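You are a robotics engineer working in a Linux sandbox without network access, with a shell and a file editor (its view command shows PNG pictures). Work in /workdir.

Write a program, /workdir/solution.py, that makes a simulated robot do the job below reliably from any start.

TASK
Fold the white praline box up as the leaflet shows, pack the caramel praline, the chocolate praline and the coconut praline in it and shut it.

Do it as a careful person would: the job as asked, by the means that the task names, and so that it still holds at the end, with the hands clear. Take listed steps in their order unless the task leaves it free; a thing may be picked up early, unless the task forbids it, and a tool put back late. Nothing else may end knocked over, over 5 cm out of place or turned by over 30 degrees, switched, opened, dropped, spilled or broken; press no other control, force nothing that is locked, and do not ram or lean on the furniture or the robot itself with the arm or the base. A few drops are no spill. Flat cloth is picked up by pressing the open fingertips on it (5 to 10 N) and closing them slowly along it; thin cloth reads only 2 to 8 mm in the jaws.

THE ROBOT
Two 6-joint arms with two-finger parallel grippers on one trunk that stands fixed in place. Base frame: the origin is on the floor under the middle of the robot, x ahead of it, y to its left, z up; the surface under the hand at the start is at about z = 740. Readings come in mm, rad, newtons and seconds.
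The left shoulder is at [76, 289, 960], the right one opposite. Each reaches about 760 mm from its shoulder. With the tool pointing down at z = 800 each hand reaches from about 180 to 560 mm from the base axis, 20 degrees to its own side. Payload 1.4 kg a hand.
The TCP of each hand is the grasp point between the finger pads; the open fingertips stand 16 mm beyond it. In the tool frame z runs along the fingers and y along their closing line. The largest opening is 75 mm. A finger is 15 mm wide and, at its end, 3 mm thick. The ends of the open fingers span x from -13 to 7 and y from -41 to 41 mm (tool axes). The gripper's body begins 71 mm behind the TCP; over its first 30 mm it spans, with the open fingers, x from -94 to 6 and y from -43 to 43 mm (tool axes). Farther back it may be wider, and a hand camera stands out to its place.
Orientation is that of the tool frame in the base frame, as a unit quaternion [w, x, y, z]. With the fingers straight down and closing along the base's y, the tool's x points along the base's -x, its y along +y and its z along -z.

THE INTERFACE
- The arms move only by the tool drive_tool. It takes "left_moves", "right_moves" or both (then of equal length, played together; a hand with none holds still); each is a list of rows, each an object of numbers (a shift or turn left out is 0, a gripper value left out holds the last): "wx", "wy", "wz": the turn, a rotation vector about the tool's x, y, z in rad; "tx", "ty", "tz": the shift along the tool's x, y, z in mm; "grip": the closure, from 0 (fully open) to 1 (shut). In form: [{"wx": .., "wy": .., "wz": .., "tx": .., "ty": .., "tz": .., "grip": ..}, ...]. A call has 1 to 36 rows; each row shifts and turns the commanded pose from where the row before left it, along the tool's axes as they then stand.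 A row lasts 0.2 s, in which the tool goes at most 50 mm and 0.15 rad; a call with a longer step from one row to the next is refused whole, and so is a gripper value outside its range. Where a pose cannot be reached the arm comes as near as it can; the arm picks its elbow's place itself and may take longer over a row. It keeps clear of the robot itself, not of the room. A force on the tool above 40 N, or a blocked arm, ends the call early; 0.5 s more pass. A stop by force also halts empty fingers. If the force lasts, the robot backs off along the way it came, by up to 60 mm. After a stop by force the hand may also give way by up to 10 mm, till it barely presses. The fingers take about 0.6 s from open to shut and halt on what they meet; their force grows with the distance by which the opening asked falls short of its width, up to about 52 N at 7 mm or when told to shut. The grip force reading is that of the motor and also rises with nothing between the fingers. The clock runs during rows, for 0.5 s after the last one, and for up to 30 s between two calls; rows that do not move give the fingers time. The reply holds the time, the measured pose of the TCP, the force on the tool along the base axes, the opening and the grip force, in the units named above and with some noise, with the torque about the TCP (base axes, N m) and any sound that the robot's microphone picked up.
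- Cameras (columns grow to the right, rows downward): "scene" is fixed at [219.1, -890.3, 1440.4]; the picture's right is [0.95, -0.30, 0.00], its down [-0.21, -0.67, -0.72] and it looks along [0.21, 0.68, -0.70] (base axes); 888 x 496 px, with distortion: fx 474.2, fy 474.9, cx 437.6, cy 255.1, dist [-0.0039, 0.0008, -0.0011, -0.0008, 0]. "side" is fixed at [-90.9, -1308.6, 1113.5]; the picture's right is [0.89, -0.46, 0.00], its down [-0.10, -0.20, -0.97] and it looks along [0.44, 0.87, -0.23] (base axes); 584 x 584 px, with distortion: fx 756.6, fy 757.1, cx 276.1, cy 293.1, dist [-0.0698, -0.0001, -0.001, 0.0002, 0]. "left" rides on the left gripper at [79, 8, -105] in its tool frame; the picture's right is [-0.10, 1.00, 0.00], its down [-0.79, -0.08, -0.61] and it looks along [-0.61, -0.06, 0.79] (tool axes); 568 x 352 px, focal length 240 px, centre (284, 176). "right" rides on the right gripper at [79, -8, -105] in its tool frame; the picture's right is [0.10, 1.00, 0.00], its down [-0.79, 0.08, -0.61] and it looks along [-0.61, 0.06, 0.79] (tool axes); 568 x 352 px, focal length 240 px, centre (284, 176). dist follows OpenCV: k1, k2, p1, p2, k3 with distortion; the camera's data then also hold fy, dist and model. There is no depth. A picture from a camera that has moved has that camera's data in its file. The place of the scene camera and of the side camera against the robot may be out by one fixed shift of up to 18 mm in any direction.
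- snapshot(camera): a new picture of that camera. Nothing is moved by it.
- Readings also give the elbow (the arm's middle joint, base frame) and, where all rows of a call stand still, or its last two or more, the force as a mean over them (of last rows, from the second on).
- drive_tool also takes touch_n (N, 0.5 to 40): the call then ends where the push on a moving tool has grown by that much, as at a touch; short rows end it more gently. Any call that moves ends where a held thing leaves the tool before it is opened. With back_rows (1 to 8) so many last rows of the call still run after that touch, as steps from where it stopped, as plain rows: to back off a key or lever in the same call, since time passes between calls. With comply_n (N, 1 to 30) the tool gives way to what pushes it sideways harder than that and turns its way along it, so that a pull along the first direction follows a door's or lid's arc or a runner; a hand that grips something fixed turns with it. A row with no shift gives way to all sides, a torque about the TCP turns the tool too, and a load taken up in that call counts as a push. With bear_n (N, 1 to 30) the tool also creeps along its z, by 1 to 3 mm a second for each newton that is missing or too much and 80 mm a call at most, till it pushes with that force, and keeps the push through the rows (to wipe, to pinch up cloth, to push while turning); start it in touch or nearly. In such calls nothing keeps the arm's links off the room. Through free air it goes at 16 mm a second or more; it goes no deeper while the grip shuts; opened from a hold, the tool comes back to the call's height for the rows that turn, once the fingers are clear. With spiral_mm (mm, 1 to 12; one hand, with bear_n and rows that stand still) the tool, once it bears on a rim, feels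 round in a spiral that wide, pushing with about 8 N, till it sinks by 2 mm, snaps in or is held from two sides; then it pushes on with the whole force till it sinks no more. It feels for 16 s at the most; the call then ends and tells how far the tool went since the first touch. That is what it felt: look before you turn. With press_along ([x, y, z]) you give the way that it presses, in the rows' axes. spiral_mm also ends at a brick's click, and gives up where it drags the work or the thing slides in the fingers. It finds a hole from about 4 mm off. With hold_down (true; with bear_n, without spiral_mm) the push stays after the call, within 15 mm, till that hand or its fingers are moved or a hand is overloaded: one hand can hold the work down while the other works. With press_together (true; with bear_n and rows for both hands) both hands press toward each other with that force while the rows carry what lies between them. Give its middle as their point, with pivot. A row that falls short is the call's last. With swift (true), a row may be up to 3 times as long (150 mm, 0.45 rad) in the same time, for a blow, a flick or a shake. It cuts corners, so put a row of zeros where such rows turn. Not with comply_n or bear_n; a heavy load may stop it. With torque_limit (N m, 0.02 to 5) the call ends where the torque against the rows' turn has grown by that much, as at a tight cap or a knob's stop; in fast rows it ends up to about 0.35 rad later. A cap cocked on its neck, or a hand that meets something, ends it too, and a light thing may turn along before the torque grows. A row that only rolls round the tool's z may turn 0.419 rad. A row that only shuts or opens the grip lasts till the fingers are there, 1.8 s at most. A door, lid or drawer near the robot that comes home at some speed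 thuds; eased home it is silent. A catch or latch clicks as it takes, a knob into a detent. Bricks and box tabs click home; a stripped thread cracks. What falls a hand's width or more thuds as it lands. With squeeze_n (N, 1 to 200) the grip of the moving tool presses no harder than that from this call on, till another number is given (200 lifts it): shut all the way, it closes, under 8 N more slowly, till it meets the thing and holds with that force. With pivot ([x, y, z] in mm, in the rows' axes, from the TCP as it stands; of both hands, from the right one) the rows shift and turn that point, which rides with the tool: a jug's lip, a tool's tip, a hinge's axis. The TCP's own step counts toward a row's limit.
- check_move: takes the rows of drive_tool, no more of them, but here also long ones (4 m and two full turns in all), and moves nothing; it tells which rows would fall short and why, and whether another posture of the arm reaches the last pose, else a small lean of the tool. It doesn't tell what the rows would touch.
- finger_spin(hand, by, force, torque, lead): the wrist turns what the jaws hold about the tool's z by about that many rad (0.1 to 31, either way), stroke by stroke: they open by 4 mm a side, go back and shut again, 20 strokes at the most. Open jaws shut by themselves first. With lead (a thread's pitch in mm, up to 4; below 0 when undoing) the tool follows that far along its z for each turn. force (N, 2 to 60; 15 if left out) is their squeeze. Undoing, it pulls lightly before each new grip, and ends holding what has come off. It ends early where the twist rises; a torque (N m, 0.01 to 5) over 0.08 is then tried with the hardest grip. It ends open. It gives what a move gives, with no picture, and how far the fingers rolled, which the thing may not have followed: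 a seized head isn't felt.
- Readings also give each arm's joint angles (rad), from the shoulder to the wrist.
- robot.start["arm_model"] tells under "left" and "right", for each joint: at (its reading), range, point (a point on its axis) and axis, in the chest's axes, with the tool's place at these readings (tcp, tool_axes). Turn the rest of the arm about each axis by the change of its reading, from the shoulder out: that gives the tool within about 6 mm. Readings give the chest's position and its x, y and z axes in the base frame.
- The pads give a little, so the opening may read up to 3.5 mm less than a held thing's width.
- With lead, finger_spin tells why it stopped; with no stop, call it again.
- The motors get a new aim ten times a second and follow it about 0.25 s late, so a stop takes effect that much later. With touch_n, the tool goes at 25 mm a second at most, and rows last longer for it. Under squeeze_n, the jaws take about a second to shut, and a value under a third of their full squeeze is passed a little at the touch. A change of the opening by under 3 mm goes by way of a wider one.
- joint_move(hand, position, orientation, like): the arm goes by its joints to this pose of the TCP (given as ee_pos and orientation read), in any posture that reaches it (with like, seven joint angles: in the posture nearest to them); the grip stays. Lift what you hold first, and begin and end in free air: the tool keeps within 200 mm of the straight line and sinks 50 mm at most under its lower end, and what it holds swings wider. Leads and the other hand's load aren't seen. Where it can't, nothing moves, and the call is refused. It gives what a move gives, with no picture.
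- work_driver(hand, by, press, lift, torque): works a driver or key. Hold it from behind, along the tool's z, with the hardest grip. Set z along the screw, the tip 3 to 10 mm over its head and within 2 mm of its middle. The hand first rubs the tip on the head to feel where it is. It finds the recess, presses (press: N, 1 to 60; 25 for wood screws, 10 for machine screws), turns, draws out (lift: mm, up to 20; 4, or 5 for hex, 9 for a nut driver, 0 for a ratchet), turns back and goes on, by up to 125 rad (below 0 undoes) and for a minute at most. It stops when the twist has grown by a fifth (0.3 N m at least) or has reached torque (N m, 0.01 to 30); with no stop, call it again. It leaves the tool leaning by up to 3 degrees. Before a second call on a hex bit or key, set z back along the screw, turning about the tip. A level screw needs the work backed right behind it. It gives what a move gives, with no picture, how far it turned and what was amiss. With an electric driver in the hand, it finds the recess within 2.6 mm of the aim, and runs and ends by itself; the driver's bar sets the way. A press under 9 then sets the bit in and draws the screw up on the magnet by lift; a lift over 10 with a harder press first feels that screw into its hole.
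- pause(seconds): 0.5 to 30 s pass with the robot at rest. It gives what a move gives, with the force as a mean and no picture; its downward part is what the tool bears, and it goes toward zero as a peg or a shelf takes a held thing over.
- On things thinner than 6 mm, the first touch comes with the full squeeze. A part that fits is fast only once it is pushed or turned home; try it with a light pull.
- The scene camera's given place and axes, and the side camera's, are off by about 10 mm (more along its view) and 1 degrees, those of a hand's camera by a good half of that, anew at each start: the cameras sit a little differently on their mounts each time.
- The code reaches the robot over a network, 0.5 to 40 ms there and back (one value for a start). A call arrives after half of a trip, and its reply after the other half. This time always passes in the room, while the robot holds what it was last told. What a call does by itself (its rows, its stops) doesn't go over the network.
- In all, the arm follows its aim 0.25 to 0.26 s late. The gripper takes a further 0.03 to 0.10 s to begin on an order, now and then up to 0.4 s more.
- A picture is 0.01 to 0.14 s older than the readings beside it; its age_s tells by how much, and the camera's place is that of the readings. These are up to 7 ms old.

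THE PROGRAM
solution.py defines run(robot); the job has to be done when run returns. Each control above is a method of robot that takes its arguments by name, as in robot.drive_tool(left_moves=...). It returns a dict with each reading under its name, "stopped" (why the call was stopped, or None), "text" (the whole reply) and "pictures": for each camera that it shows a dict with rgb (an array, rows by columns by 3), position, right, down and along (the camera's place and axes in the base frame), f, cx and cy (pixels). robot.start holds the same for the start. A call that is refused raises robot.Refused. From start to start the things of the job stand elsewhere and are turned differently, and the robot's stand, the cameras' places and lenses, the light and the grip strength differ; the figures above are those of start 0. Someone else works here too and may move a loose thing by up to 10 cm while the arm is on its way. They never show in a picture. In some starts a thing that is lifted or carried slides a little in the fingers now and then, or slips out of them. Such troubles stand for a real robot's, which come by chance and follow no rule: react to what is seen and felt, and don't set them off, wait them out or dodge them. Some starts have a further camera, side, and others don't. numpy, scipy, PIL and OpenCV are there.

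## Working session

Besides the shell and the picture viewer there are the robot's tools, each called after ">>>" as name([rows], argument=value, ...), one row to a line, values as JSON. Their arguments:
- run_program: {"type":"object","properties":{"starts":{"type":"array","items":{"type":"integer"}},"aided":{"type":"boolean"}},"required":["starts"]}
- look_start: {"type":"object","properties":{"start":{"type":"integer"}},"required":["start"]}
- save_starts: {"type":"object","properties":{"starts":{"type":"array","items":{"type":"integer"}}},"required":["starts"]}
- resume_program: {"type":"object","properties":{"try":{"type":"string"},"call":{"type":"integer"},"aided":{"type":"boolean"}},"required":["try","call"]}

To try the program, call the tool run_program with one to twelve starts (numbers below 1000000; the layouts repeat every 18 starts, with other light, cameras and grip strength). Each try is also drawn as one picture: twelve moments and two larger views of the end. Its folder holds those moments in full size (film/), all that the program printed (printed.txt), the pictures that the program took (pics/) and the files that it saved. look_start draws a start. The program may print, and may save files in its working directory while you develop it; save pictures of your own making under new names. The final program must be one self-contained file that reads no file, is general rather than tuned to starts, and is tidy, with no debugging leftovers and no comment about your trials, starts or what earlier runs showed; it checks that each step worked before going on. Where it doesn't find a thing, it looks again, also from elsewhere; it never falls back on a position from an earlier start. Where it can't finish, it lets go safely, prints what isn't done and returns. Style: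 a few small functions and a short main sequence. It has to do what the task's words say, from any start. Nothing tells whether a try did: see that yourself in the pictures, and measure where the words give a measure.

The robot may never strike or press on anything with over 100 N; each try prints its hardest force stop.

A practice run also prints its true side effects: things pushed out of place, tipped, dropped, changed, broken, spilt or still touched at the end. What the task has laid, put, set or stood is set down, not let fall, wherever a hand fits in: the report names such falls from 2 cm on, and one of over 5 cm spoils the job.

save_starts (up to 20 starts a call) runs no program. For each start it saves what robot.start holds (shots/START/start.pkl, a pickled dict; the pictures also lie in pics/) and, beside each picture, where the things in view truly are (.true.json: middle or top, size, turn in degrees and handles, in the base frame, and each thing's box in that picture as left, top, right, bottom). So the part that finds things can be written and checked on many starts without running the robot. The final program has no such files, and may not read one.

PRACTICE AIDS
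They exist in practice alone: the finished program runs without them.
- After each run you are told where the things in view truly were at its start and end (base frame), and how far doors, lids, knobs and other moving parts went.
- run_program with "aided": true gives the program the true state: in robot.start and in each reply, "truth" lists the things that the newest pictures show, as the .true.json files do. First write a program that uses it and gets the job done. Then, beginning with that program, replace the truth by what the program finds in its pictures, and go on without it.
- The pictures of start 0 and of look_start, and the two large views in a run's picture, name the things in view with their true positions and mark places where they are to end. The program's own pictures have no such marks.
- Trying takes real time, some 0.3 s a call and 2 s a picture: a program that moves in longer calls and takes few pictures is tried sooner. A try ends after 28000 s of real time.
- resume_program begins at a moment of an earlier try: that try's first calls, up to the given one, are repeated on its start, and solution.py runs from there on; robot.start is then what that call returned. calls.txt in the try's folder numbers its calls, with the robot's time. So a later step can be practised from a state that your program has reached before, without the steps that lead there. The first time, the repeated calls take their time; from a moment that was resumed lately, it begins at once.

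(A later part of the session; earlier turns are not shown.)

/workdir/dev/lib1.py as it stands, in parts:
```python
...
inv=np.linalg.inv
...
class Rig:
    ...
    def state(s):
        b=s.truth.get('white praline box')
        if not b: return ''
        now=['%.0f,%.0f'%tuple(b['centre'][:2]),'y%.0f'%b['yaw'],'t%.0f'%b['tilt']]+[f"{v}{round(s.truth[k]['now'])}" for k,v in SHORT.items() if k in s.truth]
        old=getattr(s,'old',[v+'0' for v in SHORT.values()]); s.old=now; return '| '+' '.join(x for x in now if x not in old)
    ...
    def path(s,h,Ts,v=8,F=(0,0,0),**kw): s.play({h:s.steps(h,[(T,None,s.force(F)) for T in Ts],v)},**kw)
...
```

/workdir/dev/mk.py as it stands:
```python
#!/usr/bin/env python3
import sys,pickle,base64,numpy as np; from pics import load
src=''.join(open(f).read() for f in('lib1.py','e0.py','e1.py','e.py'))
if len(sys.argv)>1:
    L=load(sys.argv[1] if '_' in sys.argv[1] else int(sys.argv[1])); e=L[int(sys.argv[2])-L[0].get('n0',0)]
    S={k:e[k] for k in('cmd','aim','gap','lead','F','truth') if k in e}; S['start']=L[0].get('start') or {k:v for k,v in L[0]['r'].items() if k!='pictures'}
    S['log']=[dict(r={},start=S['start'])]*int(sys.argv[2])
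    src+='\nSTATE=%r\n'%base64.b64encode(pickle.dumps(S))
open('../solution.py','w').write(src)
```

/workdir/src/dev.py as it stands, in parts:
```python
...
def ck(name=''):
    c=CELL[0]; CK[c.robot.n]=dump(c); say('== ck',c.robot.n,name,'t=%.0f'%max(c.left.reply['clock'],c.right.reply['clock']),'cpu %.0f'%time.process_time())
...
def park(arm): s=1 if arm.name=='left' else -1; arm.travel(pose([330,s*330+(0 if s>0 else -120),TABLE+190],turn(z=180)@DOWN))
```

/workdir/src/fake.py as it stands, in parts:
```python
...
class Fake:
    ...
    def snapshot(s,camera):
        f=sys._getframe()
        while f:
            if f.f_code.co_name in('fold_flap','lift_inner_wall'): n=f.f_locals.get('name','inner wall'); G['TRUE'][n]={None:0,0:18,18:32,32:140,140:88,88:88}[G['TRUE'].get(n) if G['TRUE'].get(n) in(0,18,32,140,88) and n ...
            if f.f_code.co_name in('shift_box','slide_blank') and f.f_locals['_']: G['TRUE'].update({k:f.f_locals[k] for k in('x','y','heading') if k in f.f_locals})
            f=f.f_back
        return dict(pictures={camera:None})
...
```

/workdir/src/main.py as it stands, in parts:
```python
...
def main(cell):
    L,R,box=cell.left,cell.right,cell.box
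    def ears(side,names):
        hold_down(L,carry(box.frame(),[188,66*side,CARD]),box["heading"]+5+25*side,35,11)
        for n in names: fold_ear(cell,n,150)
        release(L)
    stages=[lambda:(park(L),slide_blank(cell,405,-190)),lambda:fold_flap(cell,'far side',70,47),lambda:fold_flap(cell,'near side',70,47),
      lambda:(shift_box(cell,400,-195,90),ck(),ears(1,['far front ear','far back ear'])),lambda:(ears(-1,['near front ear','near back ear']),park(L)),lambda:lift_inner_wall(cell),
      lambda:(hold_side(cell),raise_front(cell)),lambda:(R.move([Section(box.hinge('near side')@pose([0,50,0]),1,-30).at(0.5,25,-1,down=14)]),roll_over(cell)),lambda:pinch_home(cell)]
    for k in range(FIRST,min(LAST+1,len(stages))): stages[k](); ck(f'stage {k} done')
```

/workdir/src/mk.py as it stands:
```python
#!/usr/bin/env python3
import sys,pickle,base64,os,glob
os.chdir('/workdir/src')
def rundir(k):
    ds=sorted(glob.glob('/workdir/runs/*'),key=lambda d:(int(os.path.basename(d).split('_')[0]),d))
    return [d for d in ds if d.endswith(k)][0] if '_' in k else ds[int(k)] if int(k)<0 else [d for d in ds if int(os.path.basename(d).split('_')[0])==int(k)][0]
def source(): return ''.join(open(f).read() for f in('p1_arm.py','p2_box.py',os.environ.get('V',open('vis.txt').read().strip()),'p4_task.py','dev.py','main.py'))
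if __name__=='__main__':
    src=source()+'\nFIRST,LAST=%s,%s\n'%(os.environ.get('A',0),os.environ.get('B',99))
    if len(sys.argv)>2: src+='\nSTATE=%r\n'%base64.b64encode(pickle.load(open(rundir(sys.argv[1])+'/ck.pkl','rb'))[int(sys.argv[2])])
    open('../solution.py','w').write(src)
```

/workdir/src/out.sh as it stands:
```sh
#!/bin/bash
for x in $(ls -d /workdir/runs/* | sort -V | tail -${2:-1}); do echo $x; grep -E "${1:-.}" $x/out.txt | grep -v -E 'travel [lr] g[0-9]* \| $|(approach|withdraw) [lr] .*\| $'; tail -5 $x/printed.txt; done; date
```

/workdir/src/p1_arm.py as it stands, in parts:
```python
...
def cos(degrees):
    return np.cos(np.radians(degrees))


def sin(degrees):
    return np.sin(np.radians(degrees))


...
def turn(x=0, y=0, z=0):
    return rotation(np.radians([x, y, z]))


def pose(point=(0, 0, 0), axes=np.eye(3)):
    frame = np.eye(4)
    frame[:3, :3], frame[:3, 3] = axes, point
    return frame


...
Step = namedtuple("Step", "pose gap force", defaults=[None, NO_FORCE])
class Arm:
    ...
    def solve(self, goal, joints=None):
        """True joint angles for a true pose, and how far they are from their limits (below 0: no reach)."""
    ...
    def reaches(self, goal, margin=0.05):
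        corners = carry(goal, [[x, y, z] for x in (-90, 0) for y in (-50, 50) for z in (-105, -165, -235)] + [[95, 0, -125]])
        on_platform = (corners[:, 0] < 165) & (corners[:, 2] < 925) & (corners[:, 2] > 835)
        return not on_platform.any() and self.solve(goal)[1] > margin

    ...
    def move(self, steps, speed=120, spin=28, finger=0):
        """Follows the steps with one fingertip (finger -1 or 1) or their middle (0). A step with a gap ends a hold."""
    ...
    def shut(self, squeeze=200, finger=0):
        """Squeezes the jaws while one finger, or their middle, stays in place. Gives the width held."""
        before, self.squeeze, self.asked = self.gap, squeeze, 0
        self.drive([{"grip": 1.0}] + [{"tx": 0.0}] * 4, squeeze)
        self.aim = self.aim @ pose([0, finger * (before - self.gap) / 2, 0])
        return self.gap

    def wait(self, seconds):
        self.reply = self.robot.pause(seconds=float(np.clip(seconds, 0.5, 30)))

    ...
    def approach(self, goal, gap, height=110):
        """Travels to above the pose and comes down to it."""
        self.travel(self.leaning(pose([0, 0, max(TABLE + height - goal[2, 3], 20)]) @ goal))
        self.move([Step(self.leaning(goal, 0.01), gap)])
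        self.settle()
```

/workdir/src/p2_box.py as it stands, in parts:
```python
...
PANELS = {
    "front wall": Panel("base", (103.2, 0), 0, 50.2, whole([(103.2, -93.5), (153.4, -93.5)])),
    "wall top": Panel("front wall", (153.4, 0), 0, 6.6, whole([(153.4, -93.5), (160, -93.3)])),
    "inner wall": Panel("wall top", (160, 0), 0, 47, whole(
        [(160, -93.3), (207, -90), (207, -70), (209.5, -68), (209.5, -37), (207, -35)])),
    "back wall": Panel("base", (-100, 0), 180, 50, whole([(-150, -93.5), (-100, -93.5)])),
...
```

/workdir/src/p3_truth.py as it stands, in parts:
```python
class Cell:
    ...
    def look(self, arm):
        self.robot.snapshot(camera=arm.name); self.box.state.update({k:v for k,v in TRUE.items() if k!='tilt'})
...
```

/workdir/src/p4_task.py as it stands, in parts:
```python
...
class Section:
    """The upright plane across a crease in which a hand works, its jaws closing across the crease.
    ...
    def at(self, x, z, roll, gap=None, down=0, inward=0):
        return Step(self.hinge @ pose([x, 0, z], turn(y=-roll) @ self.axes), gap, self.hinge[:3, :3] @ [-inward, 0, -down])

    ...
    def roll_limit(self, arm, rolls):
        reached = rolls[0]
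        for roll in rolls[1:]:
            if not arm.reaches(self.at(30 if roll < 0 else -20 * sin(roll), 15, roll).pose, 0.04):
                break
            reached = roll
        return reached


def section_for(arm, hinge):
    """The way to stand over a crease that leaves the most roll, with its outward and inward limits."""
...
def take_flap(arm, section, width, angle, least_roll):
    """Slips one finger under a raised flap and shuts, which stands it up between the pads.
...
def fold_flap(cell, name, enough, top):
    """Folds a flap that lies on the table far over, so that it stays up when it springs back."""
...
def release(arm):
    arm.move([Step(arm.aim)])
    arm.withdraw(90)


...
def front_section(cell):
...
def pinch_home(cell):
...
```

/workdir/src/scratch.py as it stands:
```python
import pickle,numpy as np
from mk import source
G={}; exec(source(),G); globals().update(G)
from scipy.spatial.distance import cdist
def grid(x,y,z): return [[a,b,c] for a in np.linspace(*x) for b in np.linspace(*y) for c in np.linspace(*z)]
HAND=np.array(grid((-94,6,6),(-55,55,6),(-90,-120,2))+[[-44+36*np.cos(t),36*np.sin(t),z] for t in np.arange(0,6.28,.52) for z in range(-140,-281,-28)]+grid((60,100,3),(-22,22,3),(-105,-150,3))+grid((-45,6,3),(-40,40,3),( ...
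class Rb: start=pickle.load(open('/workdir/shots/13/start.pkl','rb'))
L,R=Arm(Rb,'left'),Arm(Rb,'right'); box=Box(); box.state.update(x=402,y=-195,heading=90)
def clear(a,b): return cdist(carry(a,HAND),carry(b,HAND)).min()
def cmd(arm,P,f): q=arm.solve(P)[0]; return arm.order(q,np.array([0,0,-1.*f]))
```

View /workdir/view/a.png

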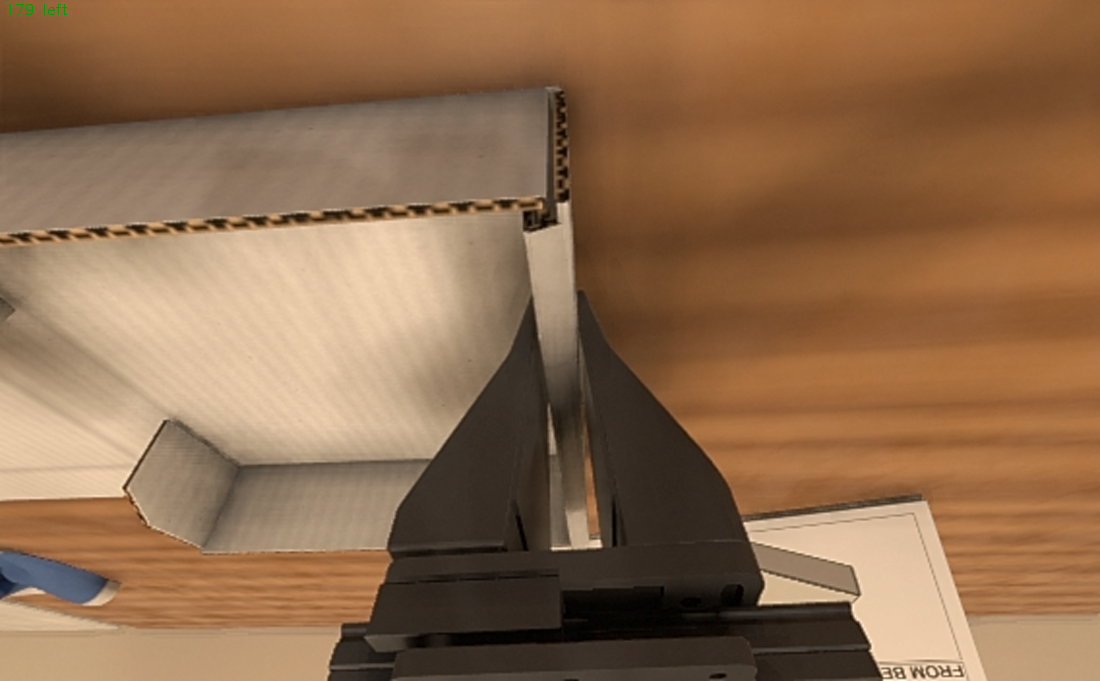

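>>> resume_program(try="045_start13", call=173, aided=true)

```text
start 13: the program ran to its end; ended at 412 s after 16 calls; force stops 0; side effects: treat box right side is still touched; picture: runs/047_start13/film.png
truly, at the start (base frame, mm): white praline box middle [404.0, -51.0, 741.0], turned 179.0 degrees; caramel praline middle [478.0, 294.0, 758.0], turned -86.0 degrees; white praline box inside top [404.0, -53.0, 743.0], turned 179.0 degrees; chocolate praline middle [398.0, 289.0, 758.0], turned -46.0 degrees; coconut praline middle [318.0, 283.0, 758.0], turned -6.0 degrees; white praline box right side middle [283.0, -50.0, 741.0], turned to 0.0 degrees (shut 90.0, open 0.0); praline board middle [398.0, 289.0, 745.0], turned 94.0 degrees; white praline box right front ear middle [284.0, 78.0, 741.0], turned to -0.0 degrees (shut 90.0, open 0.0); white praline box right back ear middle [281.0, -176.0, 741.0], turned to 0.0 degrees (shut 90.0, open 0.0); white praline box inner wall middle [406.0, 132.0, 741.0], turned to 0.0 degrees (shut 90.0, open 0.0); white praline box front wall middle [405.0, 76.0, 741.0], turned to -0.0 degrees (shut 90.0, open 0.0); white praline box wall top middle [406.0, 104.0, 741.0], turned to -0.0 degrees (shut 90.0, open 0.0); white praline box back wall middle [403.0, -178.0, 741.0], turned to -0.0 degrees (shut 90.0, open 0.0); white praline box left side middle [526.0, -52.0, 741.0], turned to 0.0 degrees (shut 90.0, open 0.0); white praline box right lid wing middle [290.0, -301.0, 741.0], turned to 0.0 degrees (shut 90.0, open 0.0); white praline box left front ear middle [527.0, 75.0, 741.0], turned to -0.0 degrees (shut 90.0, open 0.0)
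truly, at the end (base frame, mm): white praline box middle [404.0, -197.0, 741.0], turned 179.0 degrees; caramel praline middle [478.0, 294.0, 758.0], turned -86.0 degrees; white praline box inside top [404.0, -199.0, 743.0], turned 179.0 degrees; coconut praline middle [318.0, 283.0, 758.0], turned -6.0 degrees; white praline box right back ear middle [333.0, -295.0, 767.0], turned to 87.4 degrees (shut 90.0, open 0.0); white praline box right side middle [307.0, -195.0, 767.0], turned to 88.7 degrees (shut 90.0, open 0.0); white praline box wall top middle [406.0, -99.0, 792.0], turned to 79.0 degrees (shut 90.0, open 0.0); white praline box right front ear middle [338.0, -98.0, 767.0], turned to 89.6 degrees (shut 90.0, open 0.0); white praline box inner wall middle [406.0, -103.0, 768.0], turned to 100.0 degrees (shut 90.0, open 0.0); white praline box front wall middle [406.0, -96.0, 767.0], turned to 89.5 degrees (shut 90.0, open 0.0); white praline box back wall middle [401.0, -324.0, 742.0], turned to 0.1 degrees (shut 90.0, open 0.0); white praline box left front ear middle [473.0, -100.0, 767.0], turned to 89.6 degrees (shut 90.0, open 0.0); white praline box left back ear middle [470.0, -298.0, 767.0], turned to 87.3 degrees (shut 90.0, open 0.0); white praline box left side middle [500.0, -200.0, 767.0], turned to 89.8 degrees (shut 90.0, open 0.0); white praline box right lid wing middle [287.0, -447.0, 742.0], turned to 0.3 degrees (shut 90.0, open 0.0); white praline box lid middle [398.0, -446.0, 742.0], turned to -0.1 degrees (shut 90.0, open 0.0)
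truly, parts that move: white praline box right side turns from 90 (shut) to 0 (open) degrees: 0 at the start, 0 to 89.8 on the way, 88.7 at the end; white praline box right front ear turns from 90 (shut) to 0 (open) degrees: -0 at the start, -0 to 90.8 on the way, 89.6 at the end; white praline box right back ear turns from 90 (shut) to 0 (open) degrees: 0 at the start, 0 to 87.4 on the way, 87.4 at the end; white praline box inner wall turns from 90 (shut) to 0 (open) degrees: 0 at the start, 0 to 110.2 on the way, 100 at the end; white praline box front wall turns from 90 (shut) to 0 (open) degrees: -0 at the start, -0 to 90.5 on the way, 89.5 at the end; white praline box wall top turns from 90 (shut) to 0 (open) degrees: -0 at the start, -0 to 95.6 on the way, 79 at the end; white praline box back wall turns from 90 (shut) to 0 (open) degrees: -0 at the start, -0 to 0.4 on the way, 0.1 at the end; white praline box left side turns from 90 (shut) to 0 (open) degrees: 0 at the start, 0 to 89.9 on the way, 89.8 at the end
```

```bash
cd /workdir/src && ./out.sh
```

```text
/workdir/runs/047_start13
lean 12
174 pinch_hom/follow l e 0,-1,2 F 9,5,3 g35 | WT93 IW47
175 pinch_hom/follow l e -2,-2,1 F 6,3,3 g33 | t1 NS90 FS90 NF91 FW89 WT96 IW54
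176 pinch_hom/follow l e -1,-3,6 F -10,-5,1 g22 | t0 NS89 FW90 WT92 IW69
177 pinch_hom/follow l e -1,-4,8 F -11,-8,2 g11 | NF90 WT70 IW105
178 pinch_hom/shut l e -1,-4,8 F -8,-5,2 g9/33 | IW110
== ck 179  t=401 cpu 0
180 pinch_hom l e -1,0,0 F -2,-1,11 g9/32 | 
181 pinch_hom l e -1,0,-2 F 10,5,15 g9/34 | WT74 IW106
182 pinch_hom l e -1,0,-2 F 8,4,14 g10/33 | WT80 IW101 heard: click, click
183 pinch_hom l e 0,1,-5 F -3,-3,27 g10/26 | 
186 pinch_hom l e -1,-1,0 F 8,6,2 g10/26 | 
187 pinch_hom l e -1,-1,2 F 7,6,0 g40 | WT79 IW100
== ck 189 stage 8 done t=412 cpu 1
== ck 189 end t=412 cpu 1
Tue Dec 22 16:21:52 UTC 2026
```

```bash
cd /workdir/src && python3 - <<'EOF'
s=open('p4_task.py').read()
s+='''

# ---------------------------------------------------------------- shutting

def on_lid(wall, lid, radius, off=0):
    """A point by the lid's outer face, in the back wall's section."""
    return sum(length * np.array([cos(angle), sin(angle)])
               for length, angle in ((50, wall), (radius, wall + lid), (off, wall + lid - 90)))


def hold_front(cell):
    section = front_section(cell)
    cell.left.approach(section.at(4, 68, -30).pose, 30, 90)
    cell.left.move([section.at(-9, 40, -30), section.at(-7, 40, -30, 18, 8)], 50)


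def lift_lid(cell):
    """Raises the lid by its tuck flap, so that it stays off the table."""
    arm, box, width = cell.right, cell.box, PANELS["tuck flap"].width
    cell.look(arm)
    section, least, _ = section_for(arm, box.hinge("tuck flap"))
    _, radius = take_flap(arm, section, width, box["tuck flap"], least)
    held, hinge = arm.aim, box.hinge("back wall")
    arc = [Step(hinge @ pose(axes=turn(y=-angle)) @ inv(hinge) @ held) for angle in range(5, 61, 5)]
    arm.move(arc)
    arm.wait(2)
    arm.move(arc[:3:-1])
    arm.move([Step(arm.aim, 30), Step(arm.aim @ pose([0, 0, -40]))])
    cell.look(arm)


def shut_lid(cell):
    arm, box = cell.right, cell.box
    section = max((Section(box.hinge("back wall"), outer) for outer in (-1, 1)),
                  key=lambda section: arm.solve(section.at(0, 200, -10).pose)[1])
    wall, lid = box["back wall"], box["lid"]
    corner = on_lid(wall, lid, 194)
    arm.move([section.at(*corner + [25, 70], -5, 0), section.at(*corner + [25, -25], -5)])
    arm.move([section.at(*on_lid(angle, lid, 194) + [0, -25], -5) for angle in np.linspace(wall, 88 - lid, 8)], 80)
    arm.move([section.at(*on_lid(90, angle, 168, 3), -5) for angle in range(20, 51, 10)], 80)
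    cell.left.move([Step(cell.left.aim, 30), Step(cell.left.aim @ pose([0, 0, -70]))])
    park(cell.left)
    cell.robot.snapshot(camera="scene")
    ck()
    for wall, lid, down in (88, 62, 1), (86, 74, 1), (85, 83, 1), (87, 87, 1), (90, 90, 6):
        arm.move([section.at(*on_lid(wall, lid, 168, 2), -5, None, down)], 50)
    arm.wait(5)
    release(arm)
    arm.wait(5)
    cell.look(arm)
'''
open('p4_task.py','w').write(s)
s=open('main.py').read()
s=s.replace("lambda:pinch_home(cell)]","""lambda:pinch_home(cell),
      lambda:(R.move([Step(R.aim,40)]),release(R),park(L),fold_flap(cell,'far wing',70,45),ck(),fold_flap(cell,'near wing',70,45),ck(),fold_flap(cell,'tuck flap',75,56)),
      lambda:(hold_front(cell),lift_lid(cell)),lambda:shut_lid(cell)]""")
open('main.py','w').write(s)
EOF
A=9 B=11 ./mk.py 47 189 && python3 fake.py
```

```text
== ck 218  t=55 cpu 2
== ck 243  t=104 cpu 3
== ck 268 stage 9 done t=155 cpu 4
EXC Failed: the right hand cannot reach [ 399. -469.  897.] ['run:690', 'main:726', '<lambda>:725', 'lift_lid:615', 'move:192']
== ck 276 end t=166 cpu 4
clearance {0: (52, 192, array([ -34.,  -55., -120.]), array([-94., -55., -90.]))}
```

```bash
cd /workdir/src && A=9 B=9 ./mk.py 47 189 && cat > /tmp/s1.py <<'EOF'
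import sys; sys.path.insert(0,'/workdir/src')
from scratch import *
print(np.degrees(R.limits).round().tolist())
for by in(-195,-100):
 box.state.update(y=by)
 for o in(1,-1):
  S=Section(box.hinge('back wall'),o)
  for a in range(0,181,20):
    p=on_lid(min(a,90),max(a-90,0),180)
    print(by,o,a,p.round(),[(r,[l for l in(0,15,30) if R.reaches(Section(box.hinge('back wall'),o,l).at(*p,r).pose)]) for r in(-50,-30,-10,10,30,50)])
EOF
python3 /tmp/s1.py
```

```text
[[-148.0, 173.0], [-88.0, 118.0], [2.0, 175.0], [-88.0, 88.0], [2.0, 178.0], [-118.0, 118.0]]
-195 1 0 [230.   0.] [(-50, []), (-30, []), (-10, []), (10, []), (30, []), (50, [])]
-195 1 20 [216.  79.] [(-50, []), (-30, []), (-10, []), (10, []), (30, []), (50, [])]
-195 1 40 [176. 148.] [(-50, []), (-30, []), (-10, []), (10, []), (30, []), (50, [])]
-195 1 60 [115. 199.] [(-50, []), (-30, []), (-10, []), (10, []), (30, []), (50, [])]
-195 1 80 [ 40. 227.] [(-50, []), (-30, []), (-10, []), (10, []), (30, []), (50, [])]
-195 1 100 [-31. 227.] [(-50, []), (-30, []), (-10, []), (10, []), (30, []), (50, [])]
-195 1 120 [-90. 206.] [(-50, []), (-30, []), (-10, []), (10, []), (30, []), (50, [])]
-195 1 140 [-138.  166.] [(-50, []), (-30, []), (-10, []), (10, []), (30, []), (50, [])]
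-195 1 160 [-169.  112.] [(-50, []), (-30, []), (-10, []), (10, []), (30, []), (50, [])]
-195 1 180 [-180.   50.] [(-50, []), (-30, []), (-10, []), (10, []), (30, []), (50, [])]
-195 -1 0 [230.   0.] [(-50, [30]), (-30, [0, 15, 30]), (-10, [0, 15, 30]), (10, [0, 15, 30]), (30, [0, 15, 30]), (50, [0, 15, 30])]
-195 -1 20 [216.  79.] [(-50, [30]), (-30, [15, 30]), (-10, [0, 15, 30]), (10, [0, 15, 30]), (30, [0, 15, 30]), (50, [0, 15, 30])]
-195 -1 40 [176. 148.] [(-50, [30]), (-30, [15, 30]), (-10, [0, 15, 30]), (10, [0, 15, 30]), (30, [0, 15, 30]), (50, [0, 15, 30])]
-195 -1 60 [115. 199.] [(-50, [30]), (-30, [15, 30]), (-10, [0, 15, 30]), (10, [0, 15, 30]), (30, [0, 15, 30]), (50, [0, 15, 30])]
-195 -1 80 [ 40. 227.] [(-50, [15, 30]), (-30, [15, 30]), (-10, [0, 15, 30]), (10, [0, 15, 30]), (30, [0, 15, 30]), (50, [15, 30])]
-195 -1 100 [-31. 227.] [(-50, [15, 30]), (-30, [0, 15, 30]), (-10, [0, 15, 30]), (10, [0, 15, 30]), (30, [15, 30]), (50, [15, 30])]
-195 -1 120 [-90. 206.] [(-50, [0, 15, 30]), (-30, [0, 15, 30]), (-10, [0, 15, 30]), (10, [0, 15, 30]), (30, [15, 30]), (50, [30])]
-195 -1 140 [-138.  166.] [(-50, [0, 15, 30]), (-30, [0, 15, 30]), (-10, [0, 15, 30]), (10, [0, 15, 30]), (30, [15, 30]), (50, [30])]
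-195 -1 160 [-169.  112.] [(-50, [0, 15, 30]), (-30, [0, 15, 30]), (-10, [0, 15, 30]), (10, [0, 15, 30]), (30, [15, 30]), (50, [30])]
-195 -1 180 [-180.   50.] [(-50, [0, 15, 30]), (-30, [0, 15, 30]), (-10, [0, 15, 30]), (10, [0, 15, 30]), (30, [0, 15, 30]), (50, [30])]
-100 1 0 [230.   0.] [(-50, []), (-30, []), (-10, []), (10, []), (30, []), (50, [])]
-100 1 20 [216.  79.] [(-50, []), (-30, []), (-10, []), (10, []), (30, []), (50, [])]
-100 1 40 [176. 148.] [(-50, []), (-30, []), (-10, []), (10, []), (30, []), (50, [])]
-100 1 60 [115. 199.] [(-50, []), (-30, []), (-10, []), (10, []), (30, []), (50, [])]
-100 1 80 [ 40. 227.] [(-50, []), (-30, []), (-10, []), (10, []), (30, []), (50, [])]
-100 1 100 [-31. 227.] [(-50, []), (-30, []), (-10, []), (10, []), (30, []), (50, [])]
-100 1 120 [-90. 206.] [(-50, []), (-30, []), (-10, []), (10, []), (30, []), (50, [])]
-100 1 140 [-138.  166.] [(-50, []), (-30, []), (-10, []), (10, []), (30, []), (50, [])]
-100 1 160 [-169.  112.] [(-50, []), (-30, []), (-10, []), (10, []), (30, []), (50, [])]
-100 1 180 [-180.   50.] [(-50, []), (-30, []), (-10, []), (10, []), (30, []), (50, [])]
-100 -1 0 [230.   0.] [(-50, [15, 30]), (-30, [0, 15, 30]), (-10, [0, 15, 30]), (10, [0, 15, 30]), (30, [0, 15, 30]), (50, [0, 15, 30])]
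-100 -1 20 [216.  79.] [(-50, [15, 30]), (-30, [0, 15, 30]), (-10, [0, 15, 30]), (10, [0, 15, 30]), (30, [0, 15, 30]), (50, [0, 15, 30])]
-100 -1 40 [176. 148.] [(-50, [15, 30]), (-30, [0, 15, 30]), (-10, [0, 15, 30]), (10, [0, 15, 30]), (30, [0, 15, 30]), (50, [0, 15, 30])]
-100 -1 60 [115. 199.] [(-50, [15, 30]), (-30, [0, 15, 30]), (-10, [0, 15, 30]), (10, [0, 15, 30]), (30, [0, 15, 30]), (50, [15, 30])]
-100 -1 80 [ 40. 227.] [(-50, [0, 15, 30]), (-30, [0, 15, 30]), (-10, [0, 15, 30]), (10, [15, 30]), (30, [15, 30]), (50, [30])]
-100 -1 100 [-31. 227.] [(-50, [0, 15, 30]), (-30, [0, 15, 30]), (-10, [0, 15, 30]), (10, [15, 30]), (30, [15, 30]), (50, [30])]
-100 -1 120 [-90. 206.] [(-50, [0, 15, 30]), (-30, [0, 15, 30]), (-10, [0, 15, 30]), (10, [15, 30]), (30, [30]), (50, [])]
-100 -1 140 [-138.  166.] [(-50, [0, 15, 30]), (-30, [0, 15, 30]), (-10, [0, 15, 30]), (10, [15, 30]), (30, [30]), (50, [])]
-100 -1 160 [-169.  112.] [(-50, [0, 15, 30]), (-30, [0, 15, 30]), (-10, [0, 15, 30]), (10, [0, 15, 30]), (30, [30]), (50, [])]
-100 -1 180 [-180.   50.] [(-50, [0, 15, 30]), (-30, [0, 15, 30]), (-10, [0, 15, 30]), (10, [0, 15, 30]), (30, [15, 30]), (50, [])]
```

>>> resume_program(try="047_start13", call=189, aided=true)

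```text
start 13: the program ran to its end; ended at 452 s after 19 calls; force stops 0; side effects: none; picture: runs/048_start13/film.png
truly, at the start (base frame, mm): white praline box middle [404.0, -51.0, 741.0], turned 179.0 degrees; caramel praline middle [478.0, 294.0, 758.0], turned -86.0 degrees; white praline box inside top [404.0, -53.0, 743.0], turned 179.0 degrees; chocolate praline middle [398.0, 289.0, 758.0], turned -46.0 degrees; coconut praline middle [318.0, 283.0, 758.0], turned -6.0 degrees; white praline box right side middle [283.0, -50.0, 741.0], turned to 0.0 degrees (shut 90.0, open 0.0); praline board middle [398.0, 289.0, 745.0], turned 94.0 degrees; white praline box right front ear middle [284.0, 78.0, 741.0], turned to -0.0 degrees (shut 90.0, open 0.0); white praline box right back ear middle [281.0, -176.0, 741.0], turned to 0.0 degrees (shut 90.0, open 0.0); white praline box inner wall middle [406.0, 132.0, 741.0], turned to 0.0 degrees (shut 90.0, open 0.0); white praline box front wall middle [405.0, 76.0, 741.0], turned to -0.0 degrees (shut 90.0, open 0.0); white praline box wall top middle [406.0, 104.0, 741.0], turned to -0.0 degrees (shut 90.0, open 0.0); white praline box back wall middle [403.0, -178.0, 741.0], turned to -0.0 degrees (shut 90.0, open 0.0); white praline box left side middle [526.0, -52.0, 741.0], turned to 0.0 degrees (shut 90.0, open 0.0); white praline box right lid wing middle [290.0, -301.0, 741.0], turned to 0.0 degrees (shut 90.0, open 0.0); white praline box left front ear middle [527.0, 75.0, 741.0], turned to -0.0 degrees (shut 90.0, open 0.0)
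truly, at the end (base frame, mm): white praline box middle [402.0, -198.0, 742.0], turned 179.0 degrees; caramel praline middle [478.0, 294.0, 758.0], turned -86.0 degrees; white praline box inside top [402.0, -200.0, 743.0], turned 179.0 degrees; coconut praline middle [318.0, 283.0, 758.0], turned -6.0 degrees; white praline box left lid wing middle [507.0, -451.0, 752.0], turned to 33.4 degrees (shut 90.0, open 0.0); white praline box lid middle [398.0, -446.0, 741.0], turned to 0.0 degrees (shut 90.0, open 0.0); white praline box left back ear middle [469.0, -298.0, 767.0], turned to 87.2 degrees (shut 90.0, open 0.0); white praline box lid flap middle [397.0, -563.0, 742.0], turned to 0.3 degrees (shut 90.0, open 0.0); white praline box back wall middle [400.0, -325.0, 741.0], turned to -0.0 degrees (shut 90.0, open 0.0); praline board middle [398.0, 289.0, 745.0], turned 94.0 degrees; white praline box right lid wing middle [287.0, -448.0, 742.0], turned to 0.3 degrees (shut 90.0, open 0.0); white praline box right back ear middle [331.0, -297.0, 767.0], turned to 87.3 degrees (shut 90.0, open 0.0); blue dish cloth middle [631.0, -672.0, 759.0], its own corners [[521.0, -718.0, 746.0], [615.0, -635.0, 741.0], [754.0, -600.0, 741.0], [629.0, -726.0, 741.0]], 34% lying open; white praline box left side middle [498.0, -199.0, 767.0], turned to 89.8 degrees (shut 90.0, open 0.0); white praline box right side middle [304.0, -197.0, 767.0], turned to 88.7 degrees (shut 90.0, open 0.0); white praline box left front ear middle [470.0, -100.0, 767.0], turned to 89.6 degrees (shut 90.0, open 0.0)
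truly, parts that move: white praline box right side turns from 90 (shut) to 0 (open) degrees: 0 at the start, 0 to 89.8 on the way, 88.7 at the end; white praline box right front ear turns from 90 (shut) to 0 (open) degrees: -0 at the start, -0 to 90.8 on the way, 89.6 at the end; white praline box right back ear turns from 90 (shut) to 0 (open) degrees: 0 at the start, 0 to 87.4 on the way, 87.3 at the end; white praline box inner wall turns from 90 (shut) to 0 (open) degrees: 0 at the start, 0 to 110.2 on the way, 100 at the end; white praline box front wall turns from 90 (shut) to 0 (open) degrees: -0 at the start, -0 to 90.5 on the way, 89.5 at the end; white praline box wall top turns from 90 (shut) to 0 (open) degrees: -0 at the start, -0 to 95.6 on the way, 79 at the end; white praline box back wall turns from 90 (shut) to 0 (open) degrees: -0 at the start, -0.2 to 0.4 on the way, -0 at the end; white praline box left side turns from 90 (shut) to 0 (open) degrees: 0 at the start, 0 to 89.9 on the way, 89.8 at the end
```

```bash
cd /workdir/src && ./out.sh 'NW|FG|TF|EXC|ck|stop|reach'
```

```text
/workdir/runs/048_start13
195 approach/travel r g39 | TF0
199 fold_flap/prise r e 1,1,-1 F 2,4,20 g38/10 | FG46
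200 fold_flap/prise r e 0,1,1 F 2,8,1 g56 | FG19
204 fold_flap/prise r e 2,-1,-3 F 2,7,21 g43 | 402,-199 FG20
206 fold_flap/prise r e 2,3,-2 F 1,6,21 g36/16 | FG68
207 fold_flap/prise r e 1,2,0 F 2,9,0 g53 | FG33
EXC <run_path>.Failed: the right hand cannot reach [ 517. -457.  778.] ['run:690', 'main:726', '<lambda>:724', 'fold_flap:430', 'take_flap:397', 'move:192']
== ck 208 end t=452 cpu 2
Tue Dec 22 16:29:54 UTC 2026
```

```bash
cd /workdir/src && python3 - <<'EOF'
s=open('p4_task.py').read()
s=s.replace("self.at(30 if roll < 0 else -20 * sin(roll), 15, roll)","self.at(*((32, 45) if roll < 10 else (-20 * sin(roll), 15)), roll)")
a=s.index("    held, hinge = arm.aim, box.hinge"); b=s.index("    arm.move(arc)")
s=s[:a]+'''    arc = [section.at(*on_lid(angle, 0, 192.5) + [-242.5 - radius * sin(angle / 2), radius * cos(angle / 2)], angle / 2)
           for angle in range(5, 61, 5)]
'''+s[b:]
open('p4_task.py','w').write(s)
s=open('main.py').read()
s=s.replace("(R.move([Step(R.aim,40)]),release(R),park(L),fold_flap","(fold_flap")
open('main.py','w').write(s)
EOF
A=9 B=11 ./mk.py 48 208 && python3 fake.py
```

```text
== ck 233  t=49 cpu 2
== ck 258  t=99 cpu 3
== ck 283 stage 9 done t=149 cpu 4
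== ck 296 stage 10 done t=170 cpu 4
== ck 302  t=185 cpu 4
== ck 312 stage 11 done t=202 cpu 4
== ck 312 end t=202 cpu 4
clearance {4: (45, 300, array([-54., -55., -90.]), array([ 0., 25.,  0.]))}
```

>>> resume_program(try="048_start13", call=208, aided=true)

```text
start 13: the program ran to its end; ended at 641 s after 90 calls; force stops 0; side effects: treat box lid is still touched; picture: runs/049_start13/film.png
truly, at the start (base frame, mm): white praline box middle [404.0, -51.0, 741.0], turned 179.0 degrees; caramel praline middle [478.0, 294.0, 758.0], turned -86.0 degrees; white praline box inside top [404.0, -53.0, 743.0], turned 179.0 degrees; chocolate praline middle [398.0, 289.0, 758.0], turned -46.0 degrees; coconut praline middle [318.0, 283.0, 758.0], turned -6.0 degrees; white praline box right side middle [283.0, -50.0, 741.0], turned to 0.0 degrees (shut 90.0, open 0.0); praline board middle [398.0, 289.0, 745.0], turned 94.0 degrees; white praline box right front ear middle [284.0, 78.0, 741.0], turned to -0.0 degrees (shut 90.0, open 0.0); white praline box right back ear middle [281.0, -176.0, 741.0], turned to 0.0 degrees (shut 90.0, open 0.0); white praline box inner wall middle [406.0, 132.0, 741.0], turned to 0.0 degrees (shut 90.0, open 0.0); white praline box front wall middle [405.0, 76.0, 741.0], turned to -0.0 degrees (shut 90.0, open 0.0); white praline box wall top middle [406.0, 104.0, 741.0], turned to -0.0 degrees (shut 90.0, open 0.0); white praline box back wall middle [403.0, -178.0, 741.0], turned to -0.0 degrees (shut 90.0, open 0.0); white praline box left side middle [526.0, -52.0, 741.0], turned to 0.0 degrees (shut 90.0, open 0.0); white praline box right lid wing middle [290.0, -301.0, 741.0], turned to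 0.0 degrees (shut 90.0, open 0.0); white praline box left front ear middle [527.0, 75.0, 741.0], turned to -0.0 degrees (shut 90.0, open 0.0)
truly, at the end (base frame, mm): white praline box middle [410.0, 30.0, 741.0], turned -179.0 degrees; white praline box inside top [410.0, 28.0, 743.0], turned -179.0 degrees; chocolate praline middle [398.0, 289.0, 758.0], turned -46.0 degrees; coconut praline middle [318.0, 283.0, 758.0], turned -6.0 degrees; white praline box lid middle [413.0, -104.0, 845.0], turned to 90.4 degrees (shut 90.0, open 0.0); white praline box right lid wing middle [312.0, -88.0, 845.0], turned to 63.4 degrees (shut 90.0, open 0.0); white praline box lid flap middle [412.0, -66.0, 938.0], turned to 86.4 degrees (shut 90.0, open 0.0); white praline box back wall middle [413.0, -97.0, 746.0], turned to 10.0 degrees (shut 90.0, open 0.0); white praline box right back ear middle [344.0, -72.0, 766.0], turned to 86.8 degrees (shut 90.0, open 0.0); white praline box left lid wing middle [513.0, -84.0, 845.0], turned to 64.2 degrees (shut 90.0, open 0.0); white praline box left back ear middle [480.0, -69.0, 766.0], turned to 86.8 degrees (shut 90.0, open 0.0); white praline box right side middle [314.0, 28.0, 767.0], turned to 90.5 degrees (shut 90.0, open 0.0); white praline box left side middle [506.0, 32.0, 767.0], turned to 91.4 degrees (shut 90.0, open 0.0); praline board middle [398.0, 289.0, 745.0], turned 94.0 degrees; white praline box wall top middle [408.0, 128.0, 792.0], turned to 79.5 degrees (shut 90.0, open 0.0); white praline box inner wall middle [408.0, 124.0, 768.0], turned to 99.5 degrees (shut 90.0, open 0.0)
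truly, parts that move: white praline box right side turns from 90 (shut) to 0 (open) degrees: 0 at the start, 0 to 90.6 on the way, 90.5 at the end; white praline box right front ear turns from 90 (shut) to 0 (open) degrees: -0 at the start, -0 to 90 on the way, 90 at the end; white praline box right back ear turns from 90 (shut) to 0 (open) degrees: 0 at the start, 0 to 87.4 on the way, 86.8 at the end; white praline box inner wall turns from 90 (shut) to 0 (open) degrees: 0 at the start, 0 to 100 on the way, 99.5 at the end; white praline box front wall turns from 90 (shut) to 0 (open) degrees: -0 at the start, -0 to 90.5 on the way, 90.5 at the end; white praline box wall top turns from 90 (shut) to 0 (open) degrees: -0 at the start, -0 to 79.5 on the way, 79.5 at the end; white praline box back wall turns from 90 (shut) to 0 (open) degrees: -0 at the start, -0.2 to 23.5 on the way, 10 at the end; white praline box left side turns from 90 (shut) to 0 (open) degrees: 0 at the start, 0 to 91.4 on the way, 91.4 at the end
```

```bash
cd /workdir/src && ./out.sh 'NW|FG|TF|EXC|ck|stop|reach|lid|hold'
```

```text
/workdir/runs/049_start13
212 fold_flap/take_flap r e 3,-2,-6 F -1,-10,5 g3 | FG81
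214 fold_flap r e 2,0,0 F 0,0,11 g3/21 | 403,-199 FG136
216 fold_flap/let_go_of r e 3,-4,0 F 1,9,3 g3/21 | 407,-200 FG85
217 fold_flap/let_go_of r e 1,0,2 F 1,6,1 g50 | FG80
== ck 219  t=473 cpu 1
225 fold_flap/prise r e 2,0,-9 F 3,1,14 g18/0 | 401,-201 h88 NW10
230 fold_flap/prise r e 4,7,0 F 5,-4,23 g44 | 394,-201 FG79
231 prise/shut r e 4,8,0 F 4,-2,25 g41/10 | NW11
232 fold_flap/prise r e 2,-1,-1 F 1,-3,16 g37/15 | NW58
233 fold_flap/prise r e 1,0,-1 F -1,-6,-2 g55 | NW26
237 fold_flap/take_flap r e -2,3,-1 F -2,1,-3 g7 | 403,-206 NW52
238 take_flap/shut r e -2,3,-1 F -1,0,-2 g7/19 | NW53
239 fold_flap r e -2,-7,3 F 1,5,10 g2/58 | 400,-206 h87 NW134
241 fold_flap/let_go_of r e -5,0,6 F 3,-3,8 g2/58 | 394,-207 h88 NW84
242 fold_flap/let_go_of r e -1,1,3 F 0,1,2 g50 | NW79
== ck 244  t=533 cpu 2
248 fold_flap/prise r e -2,2,-2 F 6,5,21 g45 | TF1
250 fold_flap/prise r e 0,3,-1 F 3,0,17 g39/13 | TF47
251 fold_flap/prise r e 1,0,0 F 5,7,0 g55 | NW78 TF20
257 fold_flap/prise r e 2,2,-1 F 6,-4,17 g36/12 | TF68
258 fold_flap/prise r e 2,1,-1 F 7,10,1 g52 | 392,-206 TF33
262 fold_flap/take_flap r e 1,0,-4 F -9,-8,4 g3 | 394,-205 TF71
264 fold_flap r e 2,1,0 F -1,-1,8 g3/9 | TF147
265 pause 6.0 | TF148
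266 fold_flap/let_go_of r e 0,2,1 F 6,9,3 g3/8 | 393,-206 TF91
267 fold_flap/let_go_of r e 0,1,1 F 2,3,1 g50 | TF87
== ck 269 stage 9 done t=589 cpu 3
272 hold_fron l e 4,0,-8 F -6,-4,6 g19 | 393,-205 TF86
274 lift_lid/take_flap r e -1,-4,0 F 7,9,0 g16 | 
275 lift_lid/take_flap r e 0,1,0 F -2,-1,1 g16 | 
276 lift_lid/take_flap r e 1,3,-5 F 3,5,6 g2 | TF87
278 lift_lid r e -115,2,-132 F 2,5,0 g2/58 | 393,-200 t8 LID2 TF89 stopped in row 7 (left hand): the held thing left the tool; the commanded pose is now the measured one
280 lift_lid r e -1,2,-3 F 3,6,-1 g2/58 | 392,-196 t6 LID15 TF81
281 lift_lid r e 1,0,-3 F 0,2,-2 g30 | 395,-194 h90 t4 LID8
== ck 282 stage 10 done t=608 cpu 3
283 shut_lid r e 0,3,-4 F 1,0,3 g0 | 
284 shut_lid r e -118,0,-38 F 0,1,1 g0 | 396,-194 h91 t8 BW11 LID47 TF87 stopped in row 22 (left hand): the held thing left the tool; the commanded pose is now the measured one
285 shut_lid r e -8,3,7 F -5,2,3 g0 | 406,-172 h99 t30 BW20 LID117 NW51
286 shut_lid l e 23,13,-9 F -3,-3,-4 g30 | 378,-137 h97 t18 NS91 WT80 BW24 NW48 FG52
287 park/travel l g30 | 407,-34 h86 t0 FS91 BW9 LID89 NW63 FG64
== ck 288  t=623 cpu 3
289 shut_lid r e 2,2,0 F 0,-1,3 g0 | BW10 LID96
290 shut_lid r e 3,3,0 F -4,4,3 g0 | LID105
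291 shut_lid r e 3,4,1 F 0,-2,3 g0 | 408,-18 TF86
292 shut_lid r e 3,3,2 F -1,-1,3 g0 | 409,-3 BW8 LID104
293 shut_lid r e 0,7,-9 F -1,-2,3 g0 | 409,8 LID106
295 shut_lid/release r e 2,8,-8 F -3,6,-2 g0 | 409,13 BW10 LID103
== ck 298 stage 11 done t=641 cpu 3
== ck 298 end t=641 cpu 3
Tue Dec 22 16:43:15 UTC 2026
```

View /workdir/runs/049_start13/film.png

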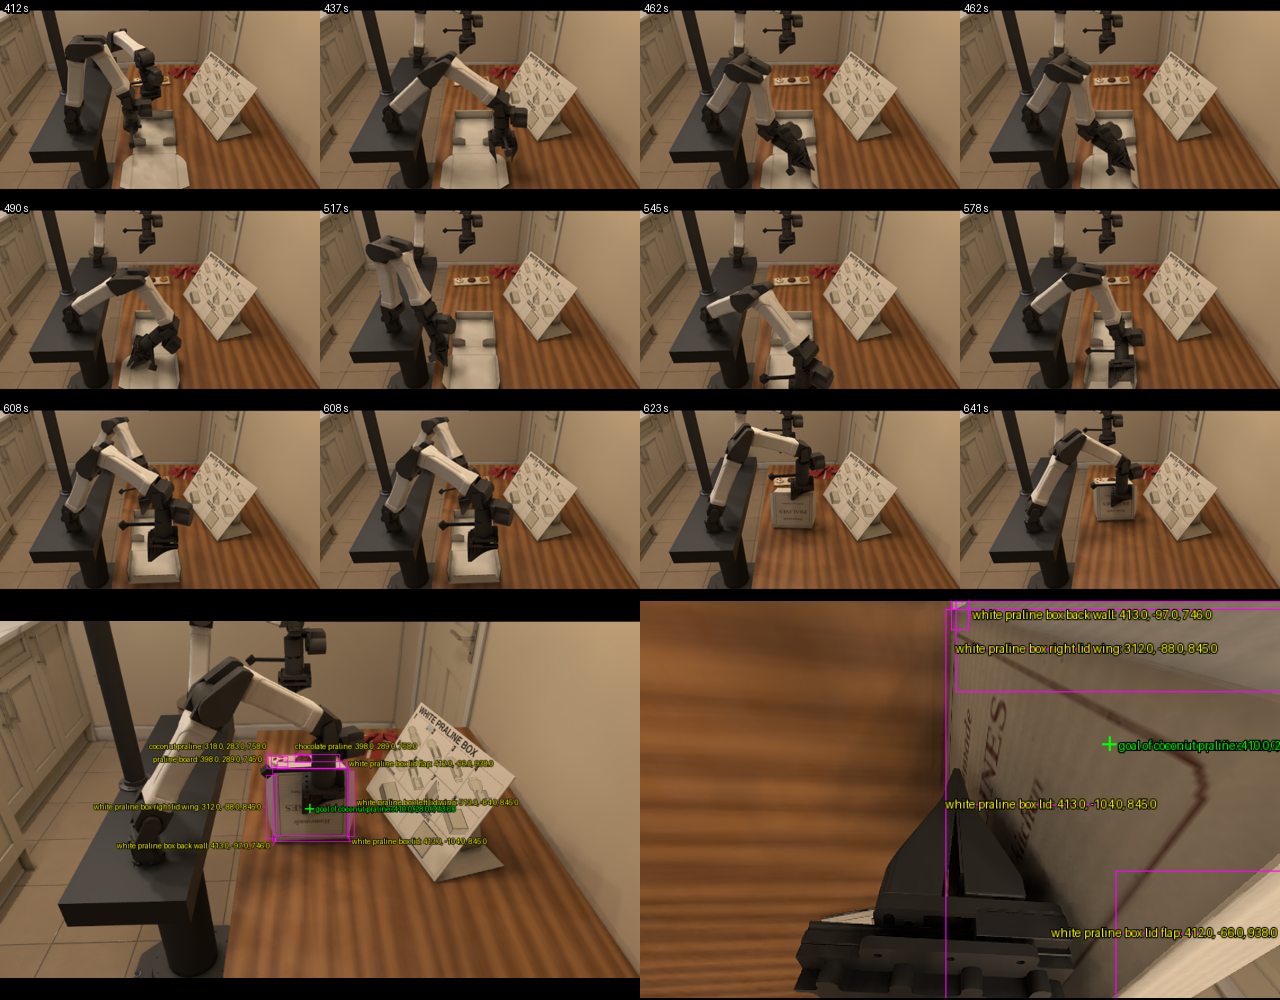

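```bash
cd /workdir/src && grep -E '^(22[0-9]) ' ../runs/049_start13/out.txt
```

```text
221 approach/travel r g50 | 
222 prise/approach r e -3,4,-1 F 2,1,4 g62 | 
223 fold_flap/prise r e 4,7,0 F 3,-4,24 g46 | 405,-200
224 prise/shut r e 4,8,0 F 3,-1,26 g44/12 | 404,-200
225 fold_flap/prise r e 2,0,-9 F 3,1,14 g18/0 | 401,-201 h88 NW10
226 fold_flap/prise r e 1,0,0 F 0,-5,-1 g55 | 396,-200
228 approach/travel r g55 | 
229 prise/approach r e 0,3,-1 F -1,0,4 g60 | 
```

```bash
cd /workdir/src && python3 - <<'EOF'
s=open('p4_task.py').read()
a=s.index("def hold_front(cell):")
s=s[:a]+'''def hold_front(cell):
    arm, section = cell.left, Section(cell.box.hinge("front wall") @ pose([0, 55, 0]), 1, -30)
    arm.approach(section.at(-3, 70, 0).pose, 36, 90)
    arm.move([section.at(-3, 28, 0), section.at(-3, 28, 0, 9)], 60)
    arm.shut()
    arm.move([section.at(-3, 28, 0, down=6)])


def lift_lid(cell):
    """Raises the lid by its tuck flap, so that it stays off the table."""
    arm, box = cell.right, cell.box
    cell.look(arm)
    section = Section(box.hinge("back wall"), -1, 18)

    def holding(angle, gap=None):
        roll = 0.52 * angle
        return section.at(*on_lid(angle, 0, 192.5) + [-20 * sin(roll), 20 * cos(roll)], roll, gap)

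    arm.approach(pose([0, 0, 36]) @ holding(0).pose, 30, 90)
    arm.move([holding(0), holding(0, 3)], 60)
    arm.shut()
    arm.move([holding(angle) for angle in range(5, 46, 5)])
    arm.move([holding(angle) for angle in range(50, 91, 5)])
    arm.wait(4)
    arm.move([holding(angle) for angle in range(85, 44, -5)])
    arm.move([Step(arm.aim, 40), Step(arm.aim @ pose([0, 0, -40]))])
    cell.look(arm)


def shut_lid(cell):
    arm, box = cell.right, cell.box
    section = Section(box.hinge("back wall"), -1, 8)
    wall, lid = box["back wall"], box["lid"]
    corner = on_lid(wall, lid, 194)
    arm.move([section.at(*corner + [30, 50], -15, 0), section.at(*corner + [20, -25], -15)])
    arm.move([section.at(*on_lid(angle, lid, 194) + [-2, -25], -15) for angle in np.linspace(wall, 88 - lid, 8)], 80)
    arm.move([section.at(*on_lid(90, angle, 168, 3), -10) for angle in (15, 25)], 80)
    cell.left.move([Step(cell.left.aim), Step(cell.left.aim, 30), Step(cell.left.aim @ pose([0, 0, -70]))])
    park(cell.left)
    cell.robot.snapshot(camera="scene")
    ck()
    press_lid(cell)


def press_lid(cell):
    arm, box = cell.right, cell.box
    section = Section(box.hinge("back wall"), -1, 8)
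    for wall, lid, down in (90, 35, 0), (90, 45, 0), (90, 55, 1), (88, 65, 1), (86, 74, 1), (85, 83, 1), (87, 87, 1), (90, 90, 6):
        arm.move([section.at(*on_lid(wall, lid, 168, 2), -5, None, down)], 50)
    cell.robot.snapshot(camera="scene")
    arm.wait(5)
    release(arm)
    arm.wait(5)
    cell.look(arm)
'''
open('p4_task.py','w').write(s)
EOF
A=10 B=11 ./mk.py 49 269 && python3 fake.py
```

```text
== ck 285 stage 10 done t=25 cpu 1
== ck 291  t=41 cpu 1
== ck 305 stage 11 done t=61 cpu 1
== ck 305 end t=61 cpu 1
clearance {0: (75, 281, array([ -63.,  -31., -280.]), array([ 100.,   22., -150.])), 1: (63, 289, array([-94., -55., -90.]), array([  6.,  40., -45.]))}
```

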